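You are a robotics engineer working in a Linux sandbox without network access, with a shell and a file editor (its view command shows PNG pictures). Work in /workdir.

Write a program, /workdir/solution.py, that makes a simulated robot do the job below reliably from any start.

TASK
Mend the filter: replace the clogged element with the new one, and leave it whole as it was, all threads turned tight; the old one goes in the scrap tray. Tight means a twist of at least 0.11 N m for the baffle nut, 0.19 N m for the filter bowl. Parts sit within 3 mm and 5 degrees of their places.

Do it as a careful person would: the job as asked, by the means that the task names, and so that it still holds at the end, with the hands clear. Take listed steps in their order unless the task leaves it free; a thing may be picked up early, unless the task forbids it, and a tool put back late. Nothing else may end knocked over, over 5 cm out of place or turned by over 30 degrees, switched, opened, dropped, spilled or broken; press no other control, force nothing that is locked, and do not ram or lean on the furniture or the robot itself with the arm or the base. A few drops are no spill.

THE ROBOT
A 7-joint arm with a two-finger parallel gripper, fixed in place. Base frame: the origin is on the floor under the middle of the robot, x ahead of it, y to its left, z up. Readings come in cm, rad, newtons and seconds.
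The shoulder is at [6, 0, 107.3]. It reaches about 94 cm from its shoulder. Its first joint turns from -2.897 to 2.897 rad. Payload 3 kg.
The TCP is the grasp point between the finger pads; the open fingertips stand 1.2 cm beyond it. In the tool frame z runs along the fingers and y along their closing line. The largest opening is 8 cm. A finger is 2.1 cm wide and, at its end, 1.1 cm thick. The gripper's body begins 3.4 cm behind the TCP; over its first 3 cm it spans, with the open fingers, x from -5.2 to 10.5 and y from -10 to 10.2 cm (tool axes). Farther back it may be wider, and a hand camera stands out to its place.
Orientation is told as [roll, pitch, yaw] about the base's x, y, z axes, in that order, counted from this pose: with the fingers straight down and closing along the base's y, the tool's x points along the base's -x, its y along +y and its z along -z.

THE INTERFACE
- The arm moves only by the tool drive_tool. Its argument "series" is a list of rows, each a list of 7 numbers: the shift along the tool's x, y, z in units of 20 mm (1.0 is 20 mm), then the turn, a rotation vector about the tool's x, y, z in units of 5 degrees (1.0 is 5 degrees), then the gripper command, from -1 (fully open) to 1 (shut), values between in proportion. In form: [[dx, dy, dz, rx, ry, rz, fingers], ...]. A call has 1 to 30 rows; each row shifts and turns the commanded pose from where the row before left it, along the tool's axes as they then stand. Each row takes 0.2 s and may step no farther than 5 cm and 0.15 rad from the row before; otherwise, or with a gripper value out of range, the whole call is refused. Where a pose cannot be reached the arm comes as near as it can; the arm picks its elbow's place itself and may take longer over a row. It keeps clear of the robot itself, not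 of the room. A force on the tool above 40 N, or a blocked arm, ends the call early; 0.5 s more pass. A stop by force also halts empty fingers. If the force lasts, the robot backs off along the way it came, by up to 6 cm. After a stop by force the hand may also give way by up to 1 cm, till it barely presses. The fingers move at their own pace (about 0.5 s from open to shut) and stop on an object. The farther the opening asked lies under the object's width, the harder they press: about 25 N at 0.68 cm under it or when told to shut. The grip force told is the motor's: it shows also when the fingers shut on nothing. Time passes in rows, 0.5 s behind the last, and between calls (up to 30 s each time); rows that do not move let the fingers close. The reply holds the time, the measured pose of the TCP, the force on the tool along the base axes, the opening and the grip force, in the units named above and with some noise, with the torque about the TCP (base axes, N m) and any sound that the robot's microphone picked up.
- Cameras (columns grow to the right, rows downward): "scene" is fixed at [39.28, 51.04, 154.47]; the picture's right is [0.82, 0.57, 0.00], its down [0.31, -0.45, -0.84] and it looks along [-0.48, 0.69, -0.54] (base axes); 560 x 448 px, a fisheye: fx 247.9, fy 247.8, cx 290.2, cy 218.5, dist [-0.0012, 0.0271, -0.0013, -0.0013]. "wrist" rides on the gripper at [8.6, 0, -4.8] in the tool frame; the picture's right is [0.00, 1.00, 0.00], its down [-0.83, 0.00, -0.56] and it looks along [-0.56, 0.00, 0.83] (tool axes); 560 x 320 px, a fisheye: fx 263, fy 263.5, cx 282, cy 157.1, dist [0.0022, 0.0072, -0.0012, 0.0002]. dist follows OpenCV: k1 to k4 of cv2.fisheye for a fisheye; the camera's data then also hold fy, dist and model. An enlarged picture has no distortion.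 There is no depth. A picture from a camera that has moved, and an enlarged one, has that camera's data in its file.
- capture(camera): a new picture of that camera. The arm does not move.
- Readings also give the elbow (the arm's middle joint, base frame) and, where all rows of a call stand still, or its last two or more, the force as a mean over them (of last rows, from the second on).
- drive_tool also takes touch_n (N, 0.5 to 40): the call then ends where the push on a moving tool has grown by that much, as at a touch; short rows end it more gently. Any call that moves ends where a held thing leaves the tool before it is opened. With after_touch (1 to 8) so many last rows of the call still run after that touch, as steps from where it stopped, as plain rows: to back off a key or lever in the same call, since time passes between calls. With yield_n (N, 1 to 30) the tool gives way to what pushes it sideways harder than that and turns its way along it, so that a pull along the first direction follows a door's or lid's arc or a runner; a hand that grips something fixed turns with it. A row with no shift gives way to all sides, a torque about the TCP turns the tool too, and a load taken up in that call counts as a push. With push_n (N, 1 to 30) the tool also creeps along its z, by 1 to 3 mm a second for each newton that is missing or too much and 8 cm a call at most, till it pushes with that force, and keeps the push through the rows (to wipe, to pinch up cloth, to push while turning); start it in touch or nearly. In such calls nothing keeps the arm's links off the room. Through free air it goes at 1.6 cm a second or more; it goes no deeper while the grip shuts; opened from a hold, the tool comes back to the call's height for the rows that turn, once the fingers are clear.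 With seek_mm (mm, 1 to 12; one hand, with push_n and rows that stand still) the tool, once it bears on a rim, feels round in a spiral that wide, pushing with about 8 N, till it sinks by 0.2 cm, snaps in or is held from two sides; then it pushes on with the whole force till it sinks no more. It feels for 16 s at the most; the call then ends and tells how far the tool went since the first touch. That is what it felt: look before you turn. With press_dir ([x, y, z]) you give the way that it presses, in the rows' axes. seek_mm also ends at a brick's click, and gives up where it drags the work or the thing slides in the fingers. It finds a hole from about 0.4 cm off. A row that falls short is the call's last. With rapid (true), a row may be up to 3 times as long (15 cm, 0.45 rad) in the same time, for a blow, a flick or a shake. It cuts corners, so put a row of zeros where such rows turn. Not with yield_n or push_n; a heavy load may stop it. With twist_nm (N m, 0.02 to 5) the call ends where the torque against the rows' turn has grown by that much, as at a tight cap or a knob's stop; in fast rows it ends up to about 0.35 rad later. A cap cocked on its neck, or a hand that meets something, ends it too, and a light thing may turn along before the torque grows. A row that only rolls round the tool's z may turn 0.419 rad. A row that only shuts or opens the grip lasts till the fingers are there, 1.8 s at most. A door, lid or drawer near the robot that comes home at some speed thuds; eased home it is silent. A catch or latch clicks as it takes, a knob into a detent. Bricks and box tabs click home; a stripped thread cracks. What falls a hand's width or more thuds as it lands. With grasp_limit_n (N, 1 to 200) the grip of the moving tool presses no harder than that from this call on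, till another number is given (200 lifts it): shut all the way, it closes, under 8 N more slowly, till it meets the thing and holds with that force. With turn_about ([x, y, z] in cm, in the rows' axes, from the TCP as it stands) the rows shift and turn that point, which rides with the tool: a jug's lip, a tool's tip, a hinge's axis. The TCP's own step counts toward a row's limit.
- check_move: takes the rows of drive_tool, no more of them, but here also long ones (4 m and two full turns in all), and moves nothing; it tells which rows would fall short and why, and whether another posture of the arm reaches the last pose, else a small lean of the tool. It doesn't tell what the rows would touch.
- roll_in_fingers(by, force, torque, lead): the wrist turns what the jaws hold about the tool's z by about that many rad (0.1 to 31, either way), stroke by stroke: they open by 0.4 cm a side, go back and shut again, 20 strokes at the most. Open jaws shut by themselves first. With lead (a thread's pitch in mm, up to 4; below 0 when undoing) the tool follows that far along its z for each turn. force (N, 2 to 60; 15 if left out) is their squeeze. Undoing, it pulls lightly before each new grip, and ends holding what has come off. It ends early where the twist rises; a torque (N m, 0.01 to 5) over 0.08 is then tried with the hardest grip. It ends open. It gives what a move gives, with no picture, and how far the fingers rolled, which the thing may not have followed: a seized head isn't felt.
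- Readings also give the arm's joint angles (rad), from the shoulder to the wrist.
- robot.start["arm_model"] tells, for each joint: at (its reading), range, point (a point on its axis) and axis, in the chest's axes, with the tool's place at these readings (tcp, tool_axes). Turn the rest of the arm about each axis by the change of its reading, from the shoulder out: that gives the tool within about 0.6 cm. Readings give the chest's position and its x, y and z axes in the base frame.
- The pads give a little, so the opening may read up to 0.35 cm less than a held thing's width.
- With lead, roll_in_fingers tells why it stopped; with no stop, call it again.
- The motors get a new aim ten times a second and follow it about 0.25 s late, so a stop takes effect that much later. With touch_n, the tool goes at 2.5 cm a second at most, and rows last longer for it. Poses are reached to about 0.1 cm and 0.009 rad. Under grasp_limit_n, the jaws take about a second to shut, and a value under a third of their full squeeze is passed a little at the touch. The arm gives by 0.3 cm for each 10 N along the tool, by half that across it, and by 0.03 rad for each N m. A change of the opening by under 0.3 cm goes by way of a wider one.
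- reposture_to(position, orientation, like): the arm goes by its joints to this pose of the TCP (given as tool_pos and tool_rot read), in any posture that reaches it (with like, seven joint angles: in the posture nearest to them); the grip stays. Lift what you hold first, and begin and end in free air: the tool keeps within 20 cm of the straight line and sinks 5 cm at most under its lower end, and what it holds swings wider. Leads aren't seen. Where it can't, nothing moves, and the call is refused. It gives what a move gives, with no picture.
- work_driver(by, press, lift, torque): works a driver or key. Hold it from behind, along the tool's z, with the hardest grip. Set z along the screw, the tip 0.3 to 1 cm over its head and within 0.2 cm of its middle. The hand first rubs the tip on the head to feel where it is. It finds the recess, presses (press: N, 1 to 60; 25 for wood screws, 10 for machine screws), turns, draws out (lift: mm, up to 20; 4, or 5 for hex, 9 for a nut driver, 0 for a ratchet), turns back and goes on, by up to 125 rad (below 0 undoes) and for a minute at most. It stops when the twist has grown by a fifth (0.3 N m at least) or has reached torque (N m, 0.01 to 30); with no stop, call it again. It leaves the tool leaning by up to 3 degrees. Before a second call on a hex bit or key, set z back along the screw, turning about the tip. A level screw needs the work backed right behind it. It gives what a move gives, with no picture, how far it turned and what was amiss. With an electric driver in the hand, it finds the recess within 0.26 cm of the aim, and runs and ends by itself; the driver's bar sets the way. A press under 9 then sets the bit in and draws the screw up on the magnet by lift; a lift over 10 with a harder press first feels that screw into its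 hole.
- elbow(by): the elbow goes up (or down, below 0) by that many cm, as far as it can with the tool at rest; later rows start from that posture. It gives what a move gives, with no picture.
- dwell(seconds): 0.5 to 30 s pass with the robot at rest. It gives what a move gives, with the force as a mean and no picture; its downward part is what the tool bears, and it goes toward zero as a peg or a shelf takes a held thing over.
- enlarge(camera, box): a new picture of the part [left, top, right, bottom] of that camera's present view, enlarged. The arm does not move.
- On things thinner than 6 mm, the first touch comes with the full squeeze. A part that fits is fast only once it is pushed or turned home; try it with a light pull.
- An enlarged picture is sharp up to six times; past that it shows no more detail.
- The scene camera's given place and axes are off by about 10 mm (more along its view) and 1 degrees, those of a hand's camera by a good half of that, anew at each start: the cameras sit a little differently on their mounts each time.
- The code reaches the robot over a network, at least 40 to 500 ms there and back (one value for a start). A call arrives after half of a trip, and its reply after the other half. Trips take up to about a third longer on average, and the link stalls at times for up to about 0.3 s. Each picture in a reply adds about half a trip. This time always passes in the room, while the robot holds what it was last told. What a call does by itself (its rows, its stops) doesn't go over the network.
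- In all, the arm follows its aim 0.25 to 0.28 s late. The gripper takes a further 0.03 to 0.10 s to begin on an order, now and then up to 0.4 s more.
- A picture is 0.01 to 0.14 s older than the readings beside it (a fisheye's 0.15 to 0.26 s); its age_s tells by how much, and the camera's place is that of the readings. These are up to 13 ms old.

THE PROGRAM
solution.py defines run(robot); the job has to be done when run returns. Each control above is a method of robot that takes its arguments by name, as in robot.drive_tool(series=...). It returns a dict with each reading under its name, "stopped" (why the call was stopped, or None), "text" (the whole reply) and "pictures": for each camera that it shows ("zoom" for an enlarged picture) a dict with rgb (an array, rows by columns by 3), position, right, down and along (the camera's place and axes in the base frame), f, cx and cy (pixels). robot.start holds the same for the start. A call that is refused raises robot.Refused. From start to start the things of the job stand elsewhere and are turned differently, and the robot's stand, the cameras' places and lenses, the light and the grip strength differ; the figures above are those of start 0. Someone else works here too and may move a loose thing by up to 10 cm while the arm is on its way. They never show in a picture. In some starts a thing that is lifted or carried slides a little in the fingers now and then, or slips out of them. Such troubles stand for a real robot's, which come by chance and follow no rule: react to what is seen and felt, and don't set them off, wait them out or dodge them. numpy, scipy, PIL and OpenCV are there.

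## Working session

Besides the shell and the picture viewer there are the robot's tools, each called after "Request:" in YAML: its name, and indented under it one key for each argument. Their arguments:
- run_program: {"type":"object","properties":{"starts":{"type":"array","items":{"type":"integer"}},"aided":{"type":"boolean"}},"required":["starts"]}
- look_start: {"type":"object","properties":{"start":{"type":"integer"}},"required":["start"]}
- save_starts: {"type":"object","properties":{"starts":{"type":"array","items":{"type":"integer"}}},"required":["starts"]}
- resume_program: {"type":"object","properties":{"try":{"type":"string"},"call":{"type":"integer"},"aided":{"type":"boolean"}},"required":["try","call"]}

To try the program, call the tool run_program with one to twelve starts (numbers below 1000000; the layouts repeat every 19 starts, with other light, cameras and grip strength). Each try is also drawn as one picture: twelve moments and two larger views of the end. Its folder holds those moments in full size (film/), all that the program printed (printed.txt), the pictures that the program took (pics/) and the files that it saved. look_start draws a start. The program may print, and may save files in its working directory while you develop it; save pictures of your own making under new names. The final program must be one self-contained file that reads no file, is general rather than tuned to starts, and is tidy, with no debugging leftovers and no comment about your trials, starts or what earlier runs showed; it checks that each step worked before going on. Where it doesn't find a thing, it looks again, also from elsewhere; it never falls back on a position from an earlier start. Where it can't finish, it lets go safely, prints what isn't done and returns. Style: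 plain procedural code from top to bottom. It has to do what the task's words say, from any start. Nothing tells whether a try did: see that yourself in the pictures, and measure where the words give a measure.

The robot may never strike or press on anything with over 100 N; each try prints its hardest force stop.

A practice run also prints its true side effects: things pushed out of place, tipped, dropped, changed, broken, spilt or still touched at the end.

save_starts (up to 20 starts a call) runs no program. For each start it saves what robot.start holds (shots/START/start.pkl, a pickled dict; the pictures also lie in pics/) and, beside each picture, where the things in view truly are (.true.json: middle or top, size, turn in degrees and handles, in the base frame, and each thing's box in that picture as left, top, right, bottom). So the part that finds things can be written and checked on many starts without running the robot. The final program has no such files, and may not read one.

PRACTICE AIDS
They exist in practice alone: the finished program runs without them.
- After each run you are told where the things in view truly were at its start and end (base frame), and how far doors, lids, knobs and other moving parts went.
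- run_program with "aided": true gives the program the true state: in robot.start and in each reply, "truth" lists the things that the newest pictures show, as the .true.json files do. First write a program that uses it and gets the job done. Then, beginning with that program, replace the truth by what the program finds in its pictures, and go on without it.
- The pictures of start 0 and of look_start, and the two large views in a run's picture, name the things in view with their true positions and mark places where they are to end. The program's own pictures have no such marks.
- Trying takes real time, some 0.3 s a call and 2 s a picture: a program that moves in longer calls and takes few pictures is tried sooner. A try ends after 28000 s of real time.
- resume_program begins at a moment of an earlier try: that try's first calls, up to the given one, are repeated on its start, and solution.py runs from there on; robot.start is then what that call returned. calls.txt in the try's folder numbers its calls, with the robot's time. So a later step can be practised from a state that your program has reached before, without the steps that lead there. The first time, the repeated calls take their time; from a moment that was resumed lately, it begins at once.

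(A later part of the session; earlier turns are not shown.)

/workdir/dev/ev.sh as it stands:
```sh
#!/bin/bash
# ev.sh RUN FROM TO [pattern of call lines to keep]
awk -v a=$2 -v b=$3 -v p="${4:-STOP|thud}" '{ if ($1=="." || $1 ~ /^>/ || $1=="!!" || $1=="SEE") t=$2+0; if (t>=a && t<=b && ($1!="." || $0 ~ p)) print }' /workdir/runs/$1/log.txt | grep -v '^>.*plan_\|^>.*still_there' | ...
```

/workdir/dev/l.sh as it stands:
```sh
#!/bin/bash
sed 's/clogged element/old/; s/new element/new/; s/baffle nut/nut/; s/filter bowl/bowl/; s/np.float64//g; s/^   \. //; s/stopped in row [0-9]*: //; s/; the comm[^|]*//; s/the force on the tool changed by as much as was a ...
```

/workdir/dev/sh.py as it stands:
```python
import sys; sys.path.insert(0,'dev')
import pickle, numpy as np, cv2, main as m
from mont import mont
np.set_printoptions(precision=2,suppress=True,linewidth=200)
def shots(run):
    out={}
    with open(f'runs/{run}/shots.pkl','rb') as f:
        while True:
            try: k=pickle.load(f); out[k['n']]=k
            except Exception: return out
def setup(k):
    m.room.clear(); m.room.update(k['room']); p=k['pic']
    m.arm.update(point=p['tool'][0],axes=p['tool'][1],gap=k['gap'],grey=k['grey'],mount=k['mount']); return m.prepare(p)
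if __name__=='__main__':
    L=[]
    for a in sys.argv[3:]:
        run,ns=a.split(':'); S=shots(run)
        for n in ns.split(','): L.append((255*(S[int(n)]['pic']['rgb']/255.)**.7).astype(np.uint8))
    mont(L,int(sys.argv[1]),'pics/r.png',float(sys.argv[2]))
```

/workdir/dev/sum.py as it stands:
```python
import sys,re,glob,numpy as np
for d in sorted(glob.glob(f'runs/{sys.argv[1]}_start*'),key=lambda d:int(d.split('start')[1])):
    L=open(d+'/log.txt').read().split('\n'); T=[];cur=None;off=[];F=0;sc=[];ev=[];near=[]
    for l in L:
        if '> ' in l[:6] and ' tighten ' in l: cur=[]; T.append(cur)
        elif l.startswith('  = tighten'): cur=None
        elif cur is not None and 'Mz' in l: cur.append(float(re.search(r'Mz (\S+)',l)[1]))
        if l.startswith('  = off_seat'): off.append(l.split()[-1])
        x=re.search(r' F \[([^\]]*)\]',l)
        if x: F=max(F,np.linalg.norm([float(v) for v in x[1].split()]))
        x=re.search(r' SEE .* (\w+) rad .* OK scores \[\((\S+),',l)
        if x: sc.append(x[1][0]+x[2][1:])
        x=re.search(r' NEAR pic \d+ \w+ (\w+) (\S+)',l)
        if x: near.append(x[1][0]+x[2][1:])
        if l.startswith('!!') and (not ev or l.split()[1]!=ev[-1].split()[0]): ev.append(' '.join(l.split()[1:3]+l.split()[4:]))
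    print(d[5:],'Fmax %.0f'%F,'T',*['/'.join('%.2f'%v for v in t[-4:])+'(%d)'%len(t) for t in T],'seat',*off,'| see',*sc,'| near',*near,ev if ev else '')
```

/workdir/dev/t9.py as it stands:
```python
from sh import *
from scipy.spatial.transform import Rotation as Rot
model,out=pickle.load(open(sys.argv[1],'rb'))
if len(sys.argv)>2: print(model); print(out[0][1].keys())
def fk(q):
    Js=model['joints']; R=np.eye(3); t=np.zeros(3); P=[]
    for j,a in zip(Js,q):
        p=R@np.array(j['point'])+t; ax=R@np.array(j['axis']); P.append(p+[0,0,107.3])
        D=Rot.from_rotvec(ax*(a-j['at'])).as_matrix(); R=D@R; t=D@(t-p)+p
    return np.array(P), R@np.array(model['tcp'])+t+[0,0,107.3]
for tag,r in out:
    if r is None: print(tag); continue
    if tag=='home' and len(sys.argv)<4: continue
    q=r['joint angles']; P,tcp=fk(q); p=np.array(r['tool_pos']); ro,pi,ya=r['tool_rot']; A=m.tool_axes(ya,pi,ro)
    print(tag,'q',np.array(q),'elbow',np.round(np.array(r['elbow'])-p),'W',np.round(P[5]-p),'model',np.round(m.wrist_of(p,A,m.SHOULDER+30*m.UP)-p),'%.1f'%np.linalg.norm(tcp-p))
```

```bash
cd /workdir && sed -i "s/Js=model\['joints'\]/Js=[dict(point=a,axis=b,at=c) for a,b,c in zip(model['point'],model['axis'],model['at'])]/" dev/t9.py && python3 dev/t9.py runs/019_start26/sweep.pkl 2>&1 | sed 's/  */ /g'| cut -c1-170
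```

```text
a q [ 0.65 0.1 0.23 2. -0.03 1.04 0.01] elbow [-29. -36. 33.] W [-6. -7. 21.] model [-6. -7. 21.] 0.1
b unreach
c q [ 0.58 0.89 0.45 1.15 -0.26 1.63 -2.9 ] elbow [-20. -32. 29.] W [ 2. -1. 22.] model [ 2. 0. 23.] 0.1
d q [ 1.36 0.4 0.05 2.03 -2.08 0.7 -0.68] elbow [-12. -46. 38.] W [ -8. -15. 14.] model [ -7. -18. 12.] 0.1
d2 q [ 1.36 0.4 0.05 2.03 -2.08 0.7 -0.68] elbow [-12. -46. 38.] W [ -8. -15. 14.] model [ -7. -18. 12.] 0.1
e q [ 1.08 0.43 0.31 1.55 -0.14 1.18 -2.5 ] elbow [ -9. -47. 28.] W [-1. -9. 21.] model [-2. -9. 21.] 0.1
f q [ 0.97 -0.09 0.11 2.23 0.01 1. 0.07] elbow [-22. -40. 35.] W [-4. -8. 21.] model [-4. -8. 21.] 0.1
50 0.9 -1.7 q [ 0.71 0.06 -0.04 2.28 0.98 1.21 0.85] elbow [-21. -34. 38.] W [ 5. -14. 17.] model [ 5. -15. 16.] 0.1
50 0.9 -1.2 q [0.65 0.26 0.05 1.98 0.66 1.55 0.68] elbow [-16. -31. 36.] W [10. -8. 18.] model [11. -9. 18.] 0.1
50 0.9 -0.7 q [0.74 0.43 0.04 1.71 0.38 1.82 0.43] elbow [-14. -26. 33.] W [12. -0. 19.] model [12. -1. 19.] 0.0
50 0.9 -0.1 q [0.89 0.52 0.04 1.55 0.07 1.97 0.11] elbow [-15. -23. 31.] W [ 8. 7. 20.] model [ 8. 7. 20.] 0.1
50 0.9 0.4 q [ 0.97 0.49 0.09 1.59 -0.26 1.94 -0.23] elbow [-17. -22. 31.] W [ 1. 11. 20.] model [ 0. 12. 20.] 0.1
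50 0.9 0.9 q [ 1.04 0.36 0.15 1.82 -0.55 1.73 -0.52] elbow [-20. -24. 34.] W [-7. 10. 19.] model [-9. 10. 18.] 0.0
50 0.9 1.4 q [ 0.96 0.17 0.27 2.12 -0.84 1.43 -0.74] elbow [-23. -28. 37.] W [-13. 4. 18.] model [-15. 4. 17.] 0.0
50 0.9 1.9 q [ 0.84 -0.02 0.34 2.4 -1.13 1.02 -0.94] elbow [-26. -34. 39.] W [-14. -4. 17.] model [-16. -4. 16.] 0.0
50 0.9 2.5 q [ 0.73 -0.16 0.29 2.57 -1.58 0.52 -1.01] elbow [-29. -37. 40.] W [-11. -11. 17.] model [-13. -13. 14.] 0.0
50 0.9 3.0 q [ 0.92 -0.11 -0.04 2.46 -2.52 0.13 -0.56] elbow [-26. -37. 40.] W [ -5. -12. 19.] model [ -6. -18. 12.] 0.0
50 -0.8 -1.7 q [-0.58 -0.81 1.64 2.22 0.03 1.04 1.74] elbow [-45. -21. 29.] W [-16. 3. 15.] model [-14. 3. 18.] 0.0
50 -0.8 -1.2 q [-0.36 -0.71 1.48 2.5 -0.15 0.54 1.5 ] elbow [-45. -26. 32.] W [-17. -5. 14.] model [-15. -5. 16.] 0.1
50 -0.8 -0.7 q [-0.32 -0.68 1.49 2.69 0.41 0.03 0.63] elbow [-45. -27. 32.] W [-18. -11. 9.] model [-12. -13. 14.] 0.1
50 -0.8 -0.1 q [ 0.64 -0.07 0.48 2.75 0.58 -0.37 -0.3 ] elbow [-27. -34. 40.] W [-16. -13. 8.] model [ -9. -18. 10.] 0.1
50 -0.8 0.4 q [ 0.27 -0.2 0.74 2.56 1.76 0.34 -1.9 ] elbow [-31. -35. 39.] W [-11. -10. 17.] model [-12. -14. 13.] 0.1
50 -0.8 0.9 q [ 0.26 -0.14 0.55 2.51 1.31 0.77 -2.04] elbow [-28. -36. 40.] W [ -4. -14. 17.] model [ -4. -16. 15.] 0.0
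50 -0.8 1.4 q [ 0.28 0.02 0.43 2.31 0.91 1.11 -2.21] elbow [-22. -35. 38.] W [ 3. -13. 18.] model [ 3. -15. 17.] 0.1
50 -0.8 1.9 q [ 0.41 0.21 0.31 2.04 0.59 1.43 -2.4 ] elbow [-17. -32. 37.] W [ 9. -8. 19.] model [ 9. -9. 19.] 0.1
50 -0.8 2.5 q [ 0.55 0.37 0.27 1.79 0.3 1.69 -2.64] elbow [-14. -29. 34.] W [10. -2. 20.] model [11. -2. 20.] 0.0
50 -0.8 3.0 q [ 0.68 0.46 0.27 1.64 0.02 1.85 -2.96] elbow [-14. -26. 32.] W [ 7. 5. 21.] model [ 7. 6. 21.] 0.0
66 0.9 -1.7 q [0.44 0.5 0.36 1.72 0.81 1.17 1.1 ] elbow [-20. -42. 31.] W [ 5. -15. 16.] model [ 5. -16. 15.] 0.0
66 0.9 -1.2 q [0.51 0.78 0.35 1.24 0.51 1.66 0.96] elbow [-15. -38. 24.] W [ 11. -10. 17.] model [ 11. -10. 17.] 0.0
66 0.9 -0.7 unreach
66 0.9 -0.1 unreach
66 0.9 0.4 unreach
66 0.9 0.9 unreach
66 0.9 1.4 q [ 0.96 0.64 0.3 1.45 -0.96 1.61 -0.89] elbow [-26. -32. 28.] W [-14. 4. 17.] model [-15. 4. 16.] 0.1
66 0.9 1.9 q [ 0.83 0.41 0.35 1.85 -1.2 1.14 -1.05] elbow [-27. -37. 33.] W [-15. -4. 16.] model [-17. -5. 15.] 0.0
66 0.9 2.5 q [ 0.71 0.28 0.31 2.05 -1.52 0.62 -1.18] elbow [-28. -41. 35.] W [-11. -12. 15.] model [-14. -13. 13.] 0.0
66 0.9 3.0 q [ 0.62 0.3 0.24 1.99 -2.04 0.11 -1.11] elbow [-26. -42. 35.] W [ -4. -15. 16.] model [-10. -19. 8.] 0.0
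66 -0.8 -1.7 q [ 1.42 0.59 -0.35 1.53 -0.58 1.35 2.07] elbow [-32. -31. 29.] W [-14. 2. 17.] model [-14. 3. 17.] 0.0
66 -0.8 -1.2 q [ 1.41 0.38 -0.35 1.88 -0.87 0.9 1.9 ] elbow [-33. -36. 34.] W [-14. -5. 16.] model [-16. -5. 16.] 0.0
66 -0.8 -0.7 q [ 1.44 0.29 -0.5 2.07 -1.14 0.39 1.71] elbow [-32. -38. 35.] W [-11. -12. 15.] model [-13. -13. 13.] 0.1
66 -0.8 -0.1 q [ 1.5 0.34 -0.64 2.24 -0.45 -0.19 0.64] elbow [-32. -37. 35.] W [-10. -18. 9.] model [-11. -18. 9.] 0.1
66 -0.8 0.4 q [ 0.17 0.38 0.9 2.14 0.98 -0. -1.4 ] elbow [-23. -44. 35.] W [-12. -13. 13.] model [-12. -16. 11.] 0.0
66 -0.8 0.9 q [ 0.29 0.35 0.61 2.02 0.94 0.58 -1.76] elbow [-23. -44. 35.] W [ -5. -16. 16.] model [ -4. -17. 14.] 0.0
66 -0.8 1.4 q [ 0.26 0.52 0.6 1.75 0.61 1.04 -1.92] elbow [-19. -44. 32.] W [ 3. -15. 16.] model [ 4. -15. 16.] 0.1
66 -0.8 1.9 q [ 0.35 0.76 0.59 1.33 0.31 1.52 -2.08] elbow [-15. -40. 26.] W [ 9. -10. 18.] model [ 9. -10. 18.] 0.0
66 -0.8 2.5 unreach
66 -0.8 3.0 unreach
```

```bash
cd /workdir && for s in 23 27 28 24; do echo "== $s"; grep -A2 '^DROP' runs/017_start$s/log.txt | grep -v '^--\|set_fingers' | bash dev/l.sh | cut -c1-130 | paste - - ; grep 'thud' runs/017_start$s/log.txt | bash dev/l.sh | cut -c1-50; done; echo; bash dev/ev.sh 017_start28 380 640 | grep -v NONE | head -50
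```

```text
== 23
DROP bowl	140.80 travel<put_down<take_off p [40.65 60.59 87.21] r [ 0. 0.2 -2.41] F [ 0.5 0.5 -0.7] Mz 0.02 g 7.98 0.00 
DROP nut	325.40 travel<put_down<take_off p [38.24 48.97 84.76] r [0. 0.9 0.54] F [ 0.3 -0.2 0.3] Mz -0.02 g 8.02 0.00 
DROP old	457.30 travel<put_down<take_off p [38. 56.96 84.8 ] r [-0.01 0.6 0.11] F [ 0. 0.3 -0.1] Mz 0.01 g 8.03 0.10 
DROP new	554.90 travel<lower_onto_filter<fit_element p [39.79 51.84 84.85] r [-0.01 0.61 2.3 ] F [-0.8 -0.4 0. ] Mz -0.02 g 7.98 0.10 
322.90 set_fingers<travel<put_down p [38.24 48.97 
== 27
DROP bowl	146.60 travel<put_down<take_off p [30.2 70.29 87.32] r [-0. 0.2 -2.85] F [0.7 1. 0.1] Mz -0.03 g 7.99 0.20 
DROP nut	310.90 travel<put_down<take_off p [36.5 46.61 84.61] r [0. 0.9 2.1] F [-0.4 0. 0.2] Mz 0.00 g 7.97 0.10 
DROP old	368.30 travel<put_down<take_off p [45.22 47.73 84.89] r [0. 0.6 1.81] F [-0.8 -0.2 -0.5] Mz -0.02 g 7.96 0.00 
DROP new	462.80 travel<lower_onto_filter<fit_element p [49.07 51.82 84.78] r [-0. 0.33 2.18] F [ 0.7 -0.6 -0.5] Mz 0.02 g 8.00 0.00 
DROP nut	564.40 travel<put_down<fetch p [29.7 59.83 84.74] r [0.01 1.35 3.03] F [ 0.3 0. -0.8] Mz 0.02 g 8.00 0.10 heard: thud
564.40 travel<put_down<fetch p [29.7 59.83 84.74] 
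== 28
DROP bowl	161.70 travel<put_down<take_off p [29.03 55.39 87.35] r [-0. 0.2 2.06] F [-0.2 0. 0. ] Mz 0.01 g 7.98 0.10 
DROP nut	355.40 travel<put_down<take_off p [29.31 54.73 84.62] r [-0. 0.9 1.93] F [-0.1 0.3 0.7] Mz 0.00 g 7.97 0.10 
DROP old	504.90 travel<put_down<take_off p [46.15 47.9 84.96] r [-0.01 0.59 0.52] F [-0.1 0. -0.1] Mz 0.01 g 8.02 0.00 
DROP new	610.80 travel<lower_onto_filter<fit_element p [34.21 57.65 84.74] r [0.01 0.6 2.31] F [ 0.4 0.2 -0.7] Mz 0.02 g 8.01 0.10 heard: t
610.80 travel<lower_onto_filter<fit_element p [34.
== 24
DROP bowl	152.20 travel<put_down<take_off p [33.54 66.69 87.31] r [-0.01 0.2 -2.27] F [ 0.1 -0.4 0.4] Mz 0.02 g 7.94 0.20 
DROP nut	339.80 travel<put_down<take_off p [36.14 66.41 84.84] r [-0. 0.9 2.88] F [-0.4 0. 0.7] Mz 0.00 g 8.01 0.00 
DROP old	411.20 travel<put_down<take_off p [35.48 67.33 84.94] r [0. 0.6 2.72] F [-0.3 0.5 0. ] Mz -0.04 g 8.00 0.10 heard: thud
DROP new	1009.70 travel<lower_onto_filter<fit_element p [39.58 60.45 84.91] r [0. 0.61 2.18] F [ 0.5 -0.5 -0.2] Mz 0.00 g 7.99 0.20 
DROP nut	1134.20 travel<put_down<fetch p [33.84 57.05 84.8 ] r [-0.01 0.08 -2.31] F [ 0.8 -0.2 -0.2] Mz -0.04 g 7.97 0.00 
411.20 travel<put_down<take_off p [35.48 67.33 84.

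>> 445.30 take_from_filter nut
>>> 460.90 unscrew nut 0.60
> 465.80 take_off old
>> 465.80 find_tray
>> 471.00 take_from_filter old
>> 496.10 put_down
 = plan_release (([61.56, 37.47, 77.42]), 1.00, -0.00, 0.0, 1.40)
DROP old
!! 504.90 put_down Setback dropped for practice
!! 504.90 take_off Setback dropped for practice
> 504.90 clear_hand
> 513.90 take_off old
>> 513.90 locate old
 SEE 519.50 pic 23 old rad 3 OK scores [(0.58, 0), (0.23, 90)] at [46.47 43.94 76.06] yaw 0.00 err [-0.03 -0.06 0.06] true tilt 0 -22.00
> 519.50 scrap old
>> 519.50 find_tray
>> 524.60 locate old
 SEE 531.00 pic 25 old rad 3 OK scores [(0.82, 0), (0.3, 90)] at [46.46 43.91 76.06] yaw 0.00 err [-0.04 -0.09 0.06] true tilt 0 -22.00
>> 531.00 pick old
>>> 531.00 locate old
 SEE 536.30 pic 26 old rad 3 OK scores [(0.84, 0), (0.31, 90)] at [46.51 43.94 76.06] yaw 0.00 err [ 0.01 -0.06 0.06] true tilt 0 -22.00
 = plan_grasp ((([46.51, 43.94, 77.16]), -0.48, 0.18, 4.56), [])
 NEAR pic 27 old 0.87 err [-0.08 0.04 0.06]
 = still_there True
>> 556.60 put_down
 = plan_release (([61.54, 37.41, 77.69]), 0.30, 0.18, 0.0, 1.51)
564.10 put_down p [61.54 37.39 77.65] r [0. 0.18 0.3 ] F [0. 0.3 0.1] g 2.70 25.50 STOP touch| off [-0.36 -0.04 1.1 ] tilt 0 yaw 23.00
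>> 568.10 find_tray
>> 572.50 locate old
 SEE 577.30 pic 29 old rad 3 OK scores [(0.66, 0), (0.26, 90)] at [61.65 37.32 76.61] yaw 0.00 err [-0.05 -0.08 0.11] true tilt 0 23.00
> 577.30 fit_element new
>> 577.30 fetch new
>>> 577.30 pick new
>>>> 577.30 locate new
 SEE 584.40 pic 30 new rad 3 OK scores [(0.84, 0), (0.29, 90)] at [32.86 68.4 76.06] yaw 0.00 err [ 0.06 -0.1 0.06] true tilt 0 131.00
 = plan_grasp ((([32.86, 68.4 , 76.86]), 1.45, 0.0, 4.59), [])
 NEAR pic 31 new 0.72 err [ 0.04 -0.13 0.06]
 = still_there True
 = plan_release (([41.74, 55.9 , 82.63]), 1.45, -1.08e-19, 0.0, 6.62)
>> 601.50 lower_onto_filter new 0 1.46 -0.00
DROP new
610.80 travel<lower_onto_filter<fit_element p [34.21 57.65 84.74] r [0.01 0.6 2.31] F [ 0.4 0.2 -0.7] g 8.01 0.10 heard: thud, thud
!! 610.80 lower_onto_filter Setback dropped for practice
!! 610.80 fit_element Setback dropped for practice
> 610.80 clear_hand
> 619.80 fit_element new
>> 619.80 fetch new
>>> 619.80 pick new
>>>> 619.80 locate new
```

```bash
cd /workdir && python3 dev/sum.py 017 | cut -c1-260; for s in 23 24 25 26 27 30 31; do awk '/fit_element/{c=1} /screw_on baffle/{c=0} c' runs/017_start$s/log.txt | grep -B1 'feel_in' | bash dev/l.sh | sed 's/<fit_element//; s/follow<move<*//; s/ Mz [^ ]*//' | cut -c1-190; done
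```

```text
017_start23 Fmax 8 T seat 0.13 | see e.79 e.85 b.71 b.66 e.82 e.86 e.87 e.87 e.71 e.85 e.88 e.73 | near e.75 e.72 e.78 ['140.80 put_down dropped for practice', '325.40 put_down dropped for practice', '457.30 put_down dropped for practice', '554.90 lower_onto_f
017_start24 Fmax 9 T 0.12/0.18/0.23/0.18(7) seat 0.08 | see e.59 e.9 b.75 b.67 n.57 n.61 n.61 e.77 e.9 e.91 n.82 n.76 n.7 n.72 n.86 n.83 b.67 b.66 b.66 b.66 b.65 b.67 b.67 b.67 | near e.76 e.84 n.80 n.79 n.78 n.82 n.81 ['152.20 put_down dropped for practice', 
017_start25 Fmax 9 T 0.13/0.17/0.25(3) 0.32/0.28/0.28/0.49(9) seat 0.17 | see e.79 e.88 b.66 b.73 n.78 e.86 e.86 e.87 e.72 e.88 e.85 e.94 n.75 n.84 n.79 b.66 b.72 b.78 e.74 | near e.83 e.71 e.95 n.77 n.77 b.70 b.71 ['176.30 put_down dropped for practice', '373
017_start26 Fmax 12 T 0.23/0.23/0.10/0.20(7) seat 0.15 | see e.79 e.81 b.77 b.63 b.59 n.64 n.73 e.85 e.86 e.86 e.86 e.8 e.83 e.75 n.63 n.65 n.59 n.54 b.85 n.54 n.66 n.53 n.64 n.83 n.79 n.77 b.71 | near e.42 e.47 e.74 e.83 n.74 n.21 n.17 n.68 n.72 n.76 b.68 ['1
017_start27 Fmax 9 T seat 0.10 | see e.78 e.85 b.67 n.69 n.67 e.73 e.79 e.79 e.69 e.87 e.84 n.62 e.69 | near e.84 e.86 e.71 n.75 ['146.60 put_down dropped for practice', '310.90 put_down dropped for practice', '368.30 put_down dropped for practice', '462.80 lo
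017_start28 Fmax 12 T seat | see e.77 e.85 b.66 b.73 e.58 e.82 e.84 e.66 e.84 e.65 | near e.87 e.72 ['161.70 put_down dropped for practice', '355.40 put_down dropped for practice', '504.90 put_down dropped for practice', '610.80 lower_onto_filter dropped for p
017_start30 Fmax 11 T 0.17/0.27(2) 0.29/0.35/0.34/0.32(8) seat 0.08 | see e.69 e.91 b.77 n.88 n.76 e.89 e.89 e.9 e.77 e.91 e.82 e.8 n.72 n.74 n.72 b.79 n.84 n.84 b.78 b.83 b.78 e.76 | near e.85 e.73 e.82 e.97 n.78 b.64 n.76 n.79 b.01 b.73 ['172.80 put_down dro
017_start31 Fmax 9 T 0.23/0.22/0.21(3) 0.25/0.37/0.32/0.36(6) seat 0.06 | see e.86 e.84 b.62 b.71 n.74 e.87 e.83 e.84 e.83 e.67 e.87 e.88 n.7 n.7 b.71 n.62 n.74 n.77 b.81 e.72 | near e.76 e.74 e.76 n.79 b.64 n.72 n.76 n.78 b.74 ['174.60 put_down dropped for pr
594.00 lower_onto_filter p [48.75 55.82 83.44] r [-0. 0. 0.68] F [-0.7 -0.6 0.1] g 2.69 38.00 STOP touch| off [-0.17 -0.03 0.74] tilt 0 yaw -180.00
600.20 feel_in p [48.65 55.74 82.38] r [ 0. -0.01 0.68] F [ 1.2 0.6 -0.6] g 2.69 38.50 STOP it sank and bears again, or is held from two sides| off [-0.15 -0.05 0.78] tilt 0 yaw -180.00
1053.60 lower_onto_filter p [45.25 66.32 83.82] r [-0. -0.28 1.54] F [-0.2 -1.1 0.3] g 2.64 36.90 STOP touch| off [ 0.16 -0.04 1.22] tilt 0 yaw -14.00
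1057.20 feel_in p [45.21 66.3 82.81] r [-0.01 -0.27 1.54] F [-0.1 -0.7 1. ] g 2.64 36.90 STOP it sank and bears again, or is held from two sides| off [0.13 0.02 1.22] tilt 0 yaw -14.00
641.20 lower_onto_filter p [51.86 52.6 83.79] r [ 0. -0.76 -0.59] F [ 0.1 -0.5 -0.2] g 2.72 36.00 STOP touch| off [ 0.36 -0. 1.16] tilt 180 yaw -67.00
648.00 feel_in p [51.83 52.61 82.73] r [ 0.01 -0.76 -0.61] F [0.9 0.7 0.8] g 2.72 35.70 STOP it sank and bears again, or is held from two sides| off [ 0.37 -0. 1.21] tilt 180 yaw -68.00
664.70 lower_onto_filter p [34.64 55.92 83.32] r [ 0. -0. 0.46] F [-0.3 0.3 0.5] g 2.70 36.30 STOP touch| off [-0.04 -0.05 0.62] tilt 0 yaw -85.00
671.90 feel_in p [34.61 55.79 82.29] r [ 0.01 -0.01 0.46] F [ 0.4 1.3 -0.1] g 2.70 36.00 STOP it sank and bears again, or is held from two sides| off [0.01 0.01 0.69] tilt 0 yaw -85.00
508.20 lower_onto_filter p [38.17 59.45 82.31] r [ 0. 0. -0.74] F [-1.1 -0.3 -0.3] g 2.67 34.00 STOP touch| off [-0.06 -0.02 0.71] tilt 0 yaw -112.00
513.50 feel_in p [38.1 59.37 82.32] r [ 0.01 0.01 -0.75] F [0.4 1.8 1. ] g 2.67 33.50 STOP it sank and bears again, or is held from two sides| off [0.02 0.02 0.72] tilt 0 yaw -112.00
670.10 lower_onto_filter p [45.18 51.66 84.15] r [-0.01 -0.77 1.46] F [-0.4 -1.3 0.4] g 2.67 24.80 STOP touch| off [ 0.26 -0.03 1.35] tilt 4 yaw 128.00
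674.20 feel_in p [45.16 51.46 82.89] r [ 0. -0.76 1.46] F [-0.3 -0.1 0.2] g 2.67 25.20 STOP it sank and bears again, or is held from two sides| off [0.28 0.04 1.37] tilt 3 yaw 128.00
606.90 lower_onto_filter p [48.8 48.75 83.42] r [ 0. -0. 2.73] F [1.1 0.3 0.4] g 2.69 32.10 STOP touch| off [-0.11 -0.01 0.92] tilt 180 yaw -178.00
612.90 feel_in p [48.86 48.8 82.55] r [ 0. -0. 2.73] F [ 0.5 -1.1 0.8] g 2.69 31.40 STOP it sank and bears again, or is held from two sides| off [-0.05 0.02 0.95] tilt 180 yaw -178.00
```

```bash
cd /workdir/dev && wc -l src/*.py && cat src/1_head.py src/2_move.py
```

```text
  248 src/1_head.py
  128 src/2_move.py
  394 src/3_see.py
  429 src/4_job.py
 1199 total
"""Mend the air filter: bowl and baffle nut off, old element to the tray, new one in, nut and bowl tight.

Lengths are in cm, angles in rad. Everything is found with the wrist camera, whose mount is first
calibrated on the four screws of the filter's base plate.
"""
from contextlib import suppress

import cv2
import numpy as np
from scipy.optimize import least_squares
from scipy.spatial.transform import Rotation

UP = np.array([0.0, 0.0, 1.0])
FLAT = np.array([1.0, 1.0, 0.0])
SHOULDER = np.array([6.0, 0.0, 107.3])
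YAW_LOW, YAW_HIGH = -1.4, 2.6  # the wrist's stroke, counted from the arm's bearing

# Colours, as multiples of the bench's grey.
BLACK, WHITE, BROWN = np.array([0.36, 0.36, 0.38]), np.array([1.6, 1.6, 1.55]), np.array([0.7, 0.45, 0.3])
SLATE, BRASS, GLASS = np.array([0.5, 0.5, 0.52]), np.array([1.4, 1.05, 0.5]), np.array([0.7, 0.76, 0.77])

# The loose parts are bodies of revolution. "solids" and "glass" are their outlines as (radius, height over
# the foot), "grip" is the height at which they are held and "width" their width there, "seat" is the foot's
# height over the bench when fitted, "tilts" are the leans at which they can lie, "lead" is the thread's
# pitch and "tight" the twist to be felt at its end (N m).
BOWL, NUT, OLD, NEW = "filter bowl", "baffle nut", "clogged element", "new element"
TUBE = dict(length=4.0, radius=1.4, width=2.75, grip=2.8, seat=5.6, tilts=(0, np.pi / 2))
SLEEVE, BORE = [(0.92, 0), (1.4, 0), (1.4, 4), (0.92, 4)], [(0.92, 4), (0.92, 0)]
PARTS = {
    BOWL: dict(length=9.2, radius=2.8, width=4.9, grip=6.2, seat=5.6, tilts=(0, 1.64), lead=0.2, tight=0.3,
               solids=[(SLATE, [(2.2, 0), (2.74, 0), (2.74, 2.0), (2.2, 2.0), (2.2, 0)]),
                       (BRASS, [(0, 8.1), (0.55, 8.1), (0.55, 8.6), (0.33, 8.6), (0.33, 9.2), (0, 9.2)])],
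               glass=[(2.42, 2.0), (2.42, 4.3), (2.42, 6.6), (2.25, 7.3), (1.75, 7.85), (0.6, 8.1)]),
    NUT: dict(length=1.9, radius=1.7, width=2.35, grip=1.65, seat=9.6, tilts=(0, 1.87, np.pi), lead=0.1, tight=0.17,
              solids=[(BLACK, [(0, 0), (1.7, 0), (1.7, 0.3), (1.2, 0.3), (1.2, 1.9), (0, 1.9)])]),
    OLD: dict(TUBE, solids=[(BROWN, SLEEVE), (0.35 * BROWN, BORE)]),
    NEW: dict(TUBE, solids=[(WHITE, SLEEVE), (0.35 * WHITE, BORE)]),
}
THREAD = 0.6  # length of both threads
STUD_TOP = 10.3
SCREWS, SCREW_TOP = np.array([[-3.8, -5.8], [-3.8, 5.8], [3.8, 5.8], [3.8, -5.8]]), 1.1
PLATE, TRAY = (5.0, 7.0, 0.6), (6.0, 8.0, 3.0)  # half depth, half width, height

arm = {}   # latest readings, commanded pose, camera mount, and what the hand holds
room = {}  # what has been found on the bench


class Setback(Exception):
    """A step did not work out; it may be tried again."""


# ---------------------------------------------------------------- geometry

def unit(v):
    return v / np.linalg.norm(v, axis=-1, keepdims=True)


def wrap(angle):
    return (angle + np.pi) % (2 * np.pi) - np.pi


def angle_from(cosine):
    return np.arccos(np.clip(cosine, -1, 1))


def apart(a, b):
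    """Distance as seen from above."""
    return np.linalg.norm((a - b) * FLAT, axis=-1)


def heading(yaw):
    """The level directions along and to the left of a yaw."""
    return np.array([[np.cos(yaw), np.sin(yaw), 0], [-np.sin(yaw), np.cos(yaw), 0]])


def bearing(point):
    return np.arctan2(point[..., 1] - SHOULDER[1], point[..., 0] - SHOULDER[0])


def across(axis):
    """Two directions square to an axis."""
    first = unit(np.cross(axis, [0.6, 0.8, 0.05]))
    return np.array([first, np.cross(axis, first)])


def lattice(centre, axes, half_a, half_b, step):
    a, b = (np.arange(-round(half / step), round(half / step) + 1) * step for half in (half_a, half_b))
    return centre + a[:, None, None] * axes[0] + b[None, :, None] * axes[1]


def tool_axes(yaw, pitch=0.0, roll=0.0):
    """Fingers down at pitch 0; a positive pitch lifts the camera's side of the hand."""
    angles = np.stack(np.broadcast_arrays(roll, pitch, yaw), -1)
    return Rotation.from_euler("xyz", angles).as_matrix() * [-1, 1, -1]


def wrist_yaw(yaw, point):
    """The same yaw, counted so that it lies in the last joint's range at that point."""
    middle = bearing(point) + 0.75
    return middle + wrap(yaw - middle)


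def angles_of(point, axes):
    _, pitch, yaw = Rotation.from_matrix(axes * [-1, 1, -1]).as_euler("xyz")
    return wrist_yaw(yaw, point), pitch


def spokes(axis):
    turn = np.linspace(0, 2 * np.pi, 25)
    return np.c_[np.cos(turn), np.sin(turn)] @ across(axis)


def skin(name, foot, axis):
    """Points on a part's surface."""
    part = PARTS[name]
    outline = [point for _, line in part["solids"] for point in line] + part.get("glass", [])
    rim = spokes(axis)[::2]
    return np.concatenate([foot + height * axis + radius * rim for radius, height in outline])


def foot_height(name, axis):
    """Height of a part's foot over the surface that it rests on."""
    return -skin(name, np.zeros(3), axis)[:, 2].min()


def middle_of(name):
    foot, axis = room["parts"][name]
    return foot + axis * PARTS[name]["length"] / 2


# ---------------------------------------------------------------- obstacles

def block(centre, yaw, half, top, radius=0.0, lean=0.0):
    """An obstacle that stands on the bench: a rectangle, grown by a radius, that may lean back."""
    return dict(centre=centre, axes=heading(yaw), half=np.array(half), top=top, radius=radius, lean=lean)


def walls(centre, yaw, half, top, thick):
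    """The four sides of a rectangle."""
    ahead, left = heading(yaw) * (np.array(half) - thick / 2)[:, None]
    return ([block(centre + side * ahead, yaw, (thick / 2, half[1]), top) for side in (-1, 1)]
            + [block(centre + side * left, yaw, (half[0], thick / 2), top) for side in (-1, 1)])


def filter_blocks():
    """The filter's head, ports, neck and stud, and the parts that are on it."""
    base, yaw = room["base"], room["yaw"]
    blocks = [block(base, yaw, (3.1, 3.1), 5.7), block(base, yaw, (1.1, 5.8), 4.2),
              block(base, yaw, (0, 0), 6.5, 2.3), block(base, yaw, (0, 0), STUD_TOP, 0.8)]
    for name in room["fitted"]:
        part = PARTS[name]
        blocks.append(block(base, yaw, (0, 0), part["seat"] + part["length"], part["radius"]))
    return blocks


def fixtures():
    """All obstacles but the loose parts."""
    base, yaw = room["base"], room["yaw"]
    return (filter_blocks() + room["leaflet"] + walls(*room["tray"], np.add(TRAY[:2], 0.15), TRAY[2], 0.9)
            + walls(base, yaw, PLATE[:2], PLATE[2], 0.2)
            + [block(base + screw, 0, (0, 0), SCREW_TOP, 0.5) for screw in SCREWS @ heading(yaw)])


def part_block(name):
    part, (foot, axis) = PARTS[name], room["parts"][name]
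    top = skin(name, foot, axis)[:, 2].max() - room["base"][2]
    if abs(axis[2]) > 0.7:
        return block(foot, 0, (0, 0), top, part["radius"])
    return block(middle_of(name), np.arctan2(axis[1], axis[0]), (part["length"] / 2 + 0.3, part["radius"]), top)


def obstacles(but=None):
    return fixtures() + [part_block(name) for name in room["parts"] if name != but]


def distance_to(blocks, points):
    nearest = np.full(points.shape[:-1], 99.0)
    height = points[..., 2] - room["base"][2]
    for b in blocks:
        local = (points - b["centre"]) @ b["axes"].T
        local[..., 0] -= b["lean"] * height
        beside = np.linalg.norm(np.maximum(np.abs(local) - b["half"], 0), axis=-1) - b["radius"]
        nearest = np.minimum(nearest, np.hypot(np.maximum(beside, 0), np.maximum(height - b["top"], 0)))
    return nearest


def in_tray(point, margin=0.0):
    centre, yaw = room["tray"]
    return bool(np.all(np.abs(heading(yaw) @ (point - centre)) < np.array(TRAY[:2]) - margin))


def floor_at(point):
    """Height of whatever bears a loose part there: bench, tray or base plate."""
    on_plate = np.all(np.abs(heading(room["yaw"]) @ (point - room["base"])) < PLATE[:2])
    return room["base"][2] + (0.55 if on_plate or in_tray(point) else 0.0)


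def inside_bench(point):
    """Distance from the bench's edge, below zero beyond it."""
    return cv2.pointPolygonTest(room["bench"], (float(point[0]), float(point[1])), True)


def body_points():
    """The gripper's body and its camera, in the tool's axes."""
    points = []
    for back, front, half in ((-5.2, 3.2, 10.2), (3.2, 10.5, 3.0)):
        xs, ys = np.linspace(back, front, 7), np.linspace(-half, half, int(1.5 * half) + 1)
        points += [[x, y, z] for x in xs for y in ys for z in (-3.4, -6.5, -9.5)
                   if z == -3.4 or x in (back, front) or abs(y) == half]
    return np.array(points)


BODY = body_points()
FINGER = np.array([[x, y, z] for z, thick in ((1.2, 1.1), (0, 1.4), (-1.2, 1.8), (-3.4, 2.9))
                   for x in (-1.05, 0, 1.05) for y in (0, thick)])


def finger_points(opening, side):
    """One finger, in the tool's axes."""
    return (FINGER + np.multiply.outer(opening, [[0, 0.5, 0]])) * [1, side, 1]


def carried(local, points, axes):
    """Where points that ride with the tool are, for each of several poses."""
    return points[:, None] + local @ axes.transpose(0, 2, 1)


def wrist_of(points, axes, towards):
    """The middle of the wrist, which stands off the tool's axis on the side that the arm comes from."""
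    along, inward = axes[..., 2], towards - points
    return points - 21 * along + 8.8 * unit(inward - along * (inward * along).sum(-1, keepdims=True))


def hand_at(points, axes, opening):
    """Spheres that cover the fingers, the gripper's body and the wrist at several poses: (centres, radii)."""
    pieces = [(finger_points(opening, 1), 0.2), (finger_points(opening, -1), 0.2), (BODY, 0.5),
              (np.outer([-12, -17, -21], UP), 6.4)]
    centres = [carried(local, points, axes) for local, _ in pieces] + [wrist_of(points, axes, SHOULDER + 30 * UP)[:, None]]
    radii = [np.full(local.shape[-2], radius) for local, radius in pieces] + [[8]]
    return np.concatenate(centres, 1), np.concatenate(radii)


def room_beside(blocks, hand):
    return (distance_to(blocks, hand[0]) - hand[1]).min(1)


def room_below(floor, hand):
    return (hand[0][..., 2] - floor - hand[1]).min(1)
# ---------------------------------------------------------------- moving

def note(reply):
    roll, pitch, yaw = reply["tool_rot"]
    arm.update(point=np.array(reply["tool_pos"], float), axes=tool_axes(yaw, pitch, roll), gap=reply["finger_gap"],
               force=reply["wrist_force"])
    return reply


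def rows_for(poses, opening):
    """The rows that take the commanded pose through the given poses."""
    rows, (point, axes) = [], arm["aim"]
    for new_point, new_axes in poses:
        turn = np.degrees(Rotation.from_matrix(axes.T @ new_axes).as_rotvec())
        rows.append([*((new_point - point) @ axes / 2).tolist(), *(turn / 5).tolist(), float(1 - opening / 4)])
        point, axes = new_point, new_axes
    return rows


def drive(robot, poses, **options):
    """One call of drive_tool. Keeps track of the commanded pose, and notices when a held part is lost."""
    reply = note(robot.drive_tool(series=rows_for(poses, arm["opening"]), **options))
    (start, _), (point, axes) = arm["aim"], poses[-1]
    stopped = reply["stopped"] or ""
    if "row's line" in stopped and np.linalg.norm(point - start) > 0.01:
        way = unit(point - start)
        point = start + way * (way @ (arm["point"] - start))
    elif stopped or np.linalg.norm(point - arm["point"]) > 0.7:
        point, axes = arm["point"], arm["axes"]
    elif "push_n" in options:
        point = point * FLAT + arm["point"] * UP
    elif np.linalg.norm(reply["wrist_force"]) < 2:
        point = point + 0.4 * (arm["point"] - point)
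        axes = axes @ Rotation.from_rotvec(0.4 * Rotation.from_matrix(axes.T @ arm["axes"]).as_rotvec()).as_matrix()
    arm["aim"] = point, axes
    if arm["held"] and (arm["gap"] < 1.2 or "left the tool" in stopped):
        name, arm["held"] = arm["held"]["name"], None
        room["parts"][name] = arm["point"] * FLAT + room["base"] * UP, UP
        raise Setback(f"the {name} slipped out of the fingers")
    return reply


def line(begin, end, step, turn):
    """Poses along a straight line between two (point, yaw, pitch)."""
    count = int(max(1, np.ceil(np.linalg.norm(end[0] - begin[0]) / step),
                    np.ceil(np.hypot(end[1] - begin[1], end[2] - begin[2]) / turn)))
    poses = []
    for share in np.arange(1, count + 1) / count:
        point, yaw, pitch = (a + share * (b - a) for a, b in zip(begin, end))
        poses.append((point, tool_axes(yaw, pitch)))
    return poses


def aim_now():
    return (arm["aim"][0], *angles_of(*arm["aim"]))


def follow(robot, poses, touch=None):
    """Go through the poses. With touch (N), stop at a contact and tell whether there was one."""
    for first in range(0, len(poses), 30):
        stopped = drive(robot, poses[first:first + 30], **({"touch_n": touch} if touch else {}))["stopped"]
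        if stopped and touch and "out of reach" not in stopped:
            return True
        if stopped:
            raise Setback(f"a move was stopped ({stopped})")
    return False


def move(robot, point, yaw=None, pitch=None, touch=None):
    """Move in a straight line; with touch, gently."""
    begin = aim_now()
    end = (point, begin[1] if yaw is None else yaw, begin[2] if pitch is None else pitch)
    return follow(robot, line(begin, end, 0.3 if touch else 2.0 if arm["held"] else 4.0, 0.11), touch)


def settle(robot, point, yaw, pitch=0.0):
    """Bring the tool to a nearby pose as exactly as the arm can."""
    for _ in range(5):
        move(robot, point, yaw, pitch)
        if apart(arm["point"], point) < 0.08:
            return


def set_fingers(robot, opening):
    if opening > 0:
        arm["held"] = None
    arm["opening"] = min(opening, 8.0)
    drive(robot, [arm["aim"]] * 3)


def spin(robot, angle, rise=0.0, rate=0.4, **options):
    """Turn the tool about its own axis, anticlockwise from above, while it rises."""
    point, axes = arm["aim"]
    count = int(max(1, np.ceil(abs(angle) / rate)))
    poses = [(point - axes[:, 2] * rise * share, axes @ Rotation.from_euler("z", -angle * share).as_matrix())
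             for share in np.arange(1, count + 1) / count]
    return drive(robot, poses, **options)


def in_reach(robot, point, yaw, pitch):
    """Whether the arm gets to that pose, coming from above, with a little to spare."""
    above = (point + 6 * UP + heading(bearing(point))[0], yaw, pitch)
    poses = line(aim_now(), above, 15, 0.5) + [(above[0] - 6 * UP, tool_axes(yaw, pitch))]
    return "would fall short" not in robot.check_move(series=rows_for(poses, arm["opening"]))


def travel(robot, point, yaw, pitch=0.0):
    """Go to a pose over the obstacles. A held part is carried low, so that it cannot fall far."""
    blocks, held, bench = obstacles(), arm["held"], room["base"][2]
    poses = [arm["aim"]] + line(aim_now(), (point, yaw, pitch), 2.0 if held else 3.0, 0.11)
    points, axes = (np.array(column) for column in zip(*poses))
    points[1:-1, 2] = points[:, 2].min() if held else points[:, 2].max()
    tight = np.arange(len(points))
    while tight.size:
        hand = hand_at(points[tight], axes[tight], max(arm["gap"], arm["opening"]))
        spare = np.minimum(room_beside(blocks, hand), room_below(bench + 0.5, hand))
        if held:
            load = carried(skin(**held), points[tight], axes[tight]), 0.4
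            spare = np.minimum.reduce([spare, room_beside(blocks, load), room_below(bench + 0.5, load)])
        tight = tight[spare < (1.2 if held else 1.6)]
        points[tight, 2] += 0.3
    rows_apart = np.abs(np.subtract.outer(*2 * [np.arange(len(points))]))
    points[:, 2] = (points[:, 2] - 2.5 * np.maximum(rows_apart - 1, 0)).max(1)
    if points[0, 2] > arm["aim"][0][2] + 0.1:
        move(robot, points[0])
    follow(robot, list(zip(points, axes))[1:])
    if points[-1, 2] > point[2] + 0.1:
        move(robot, point)
```

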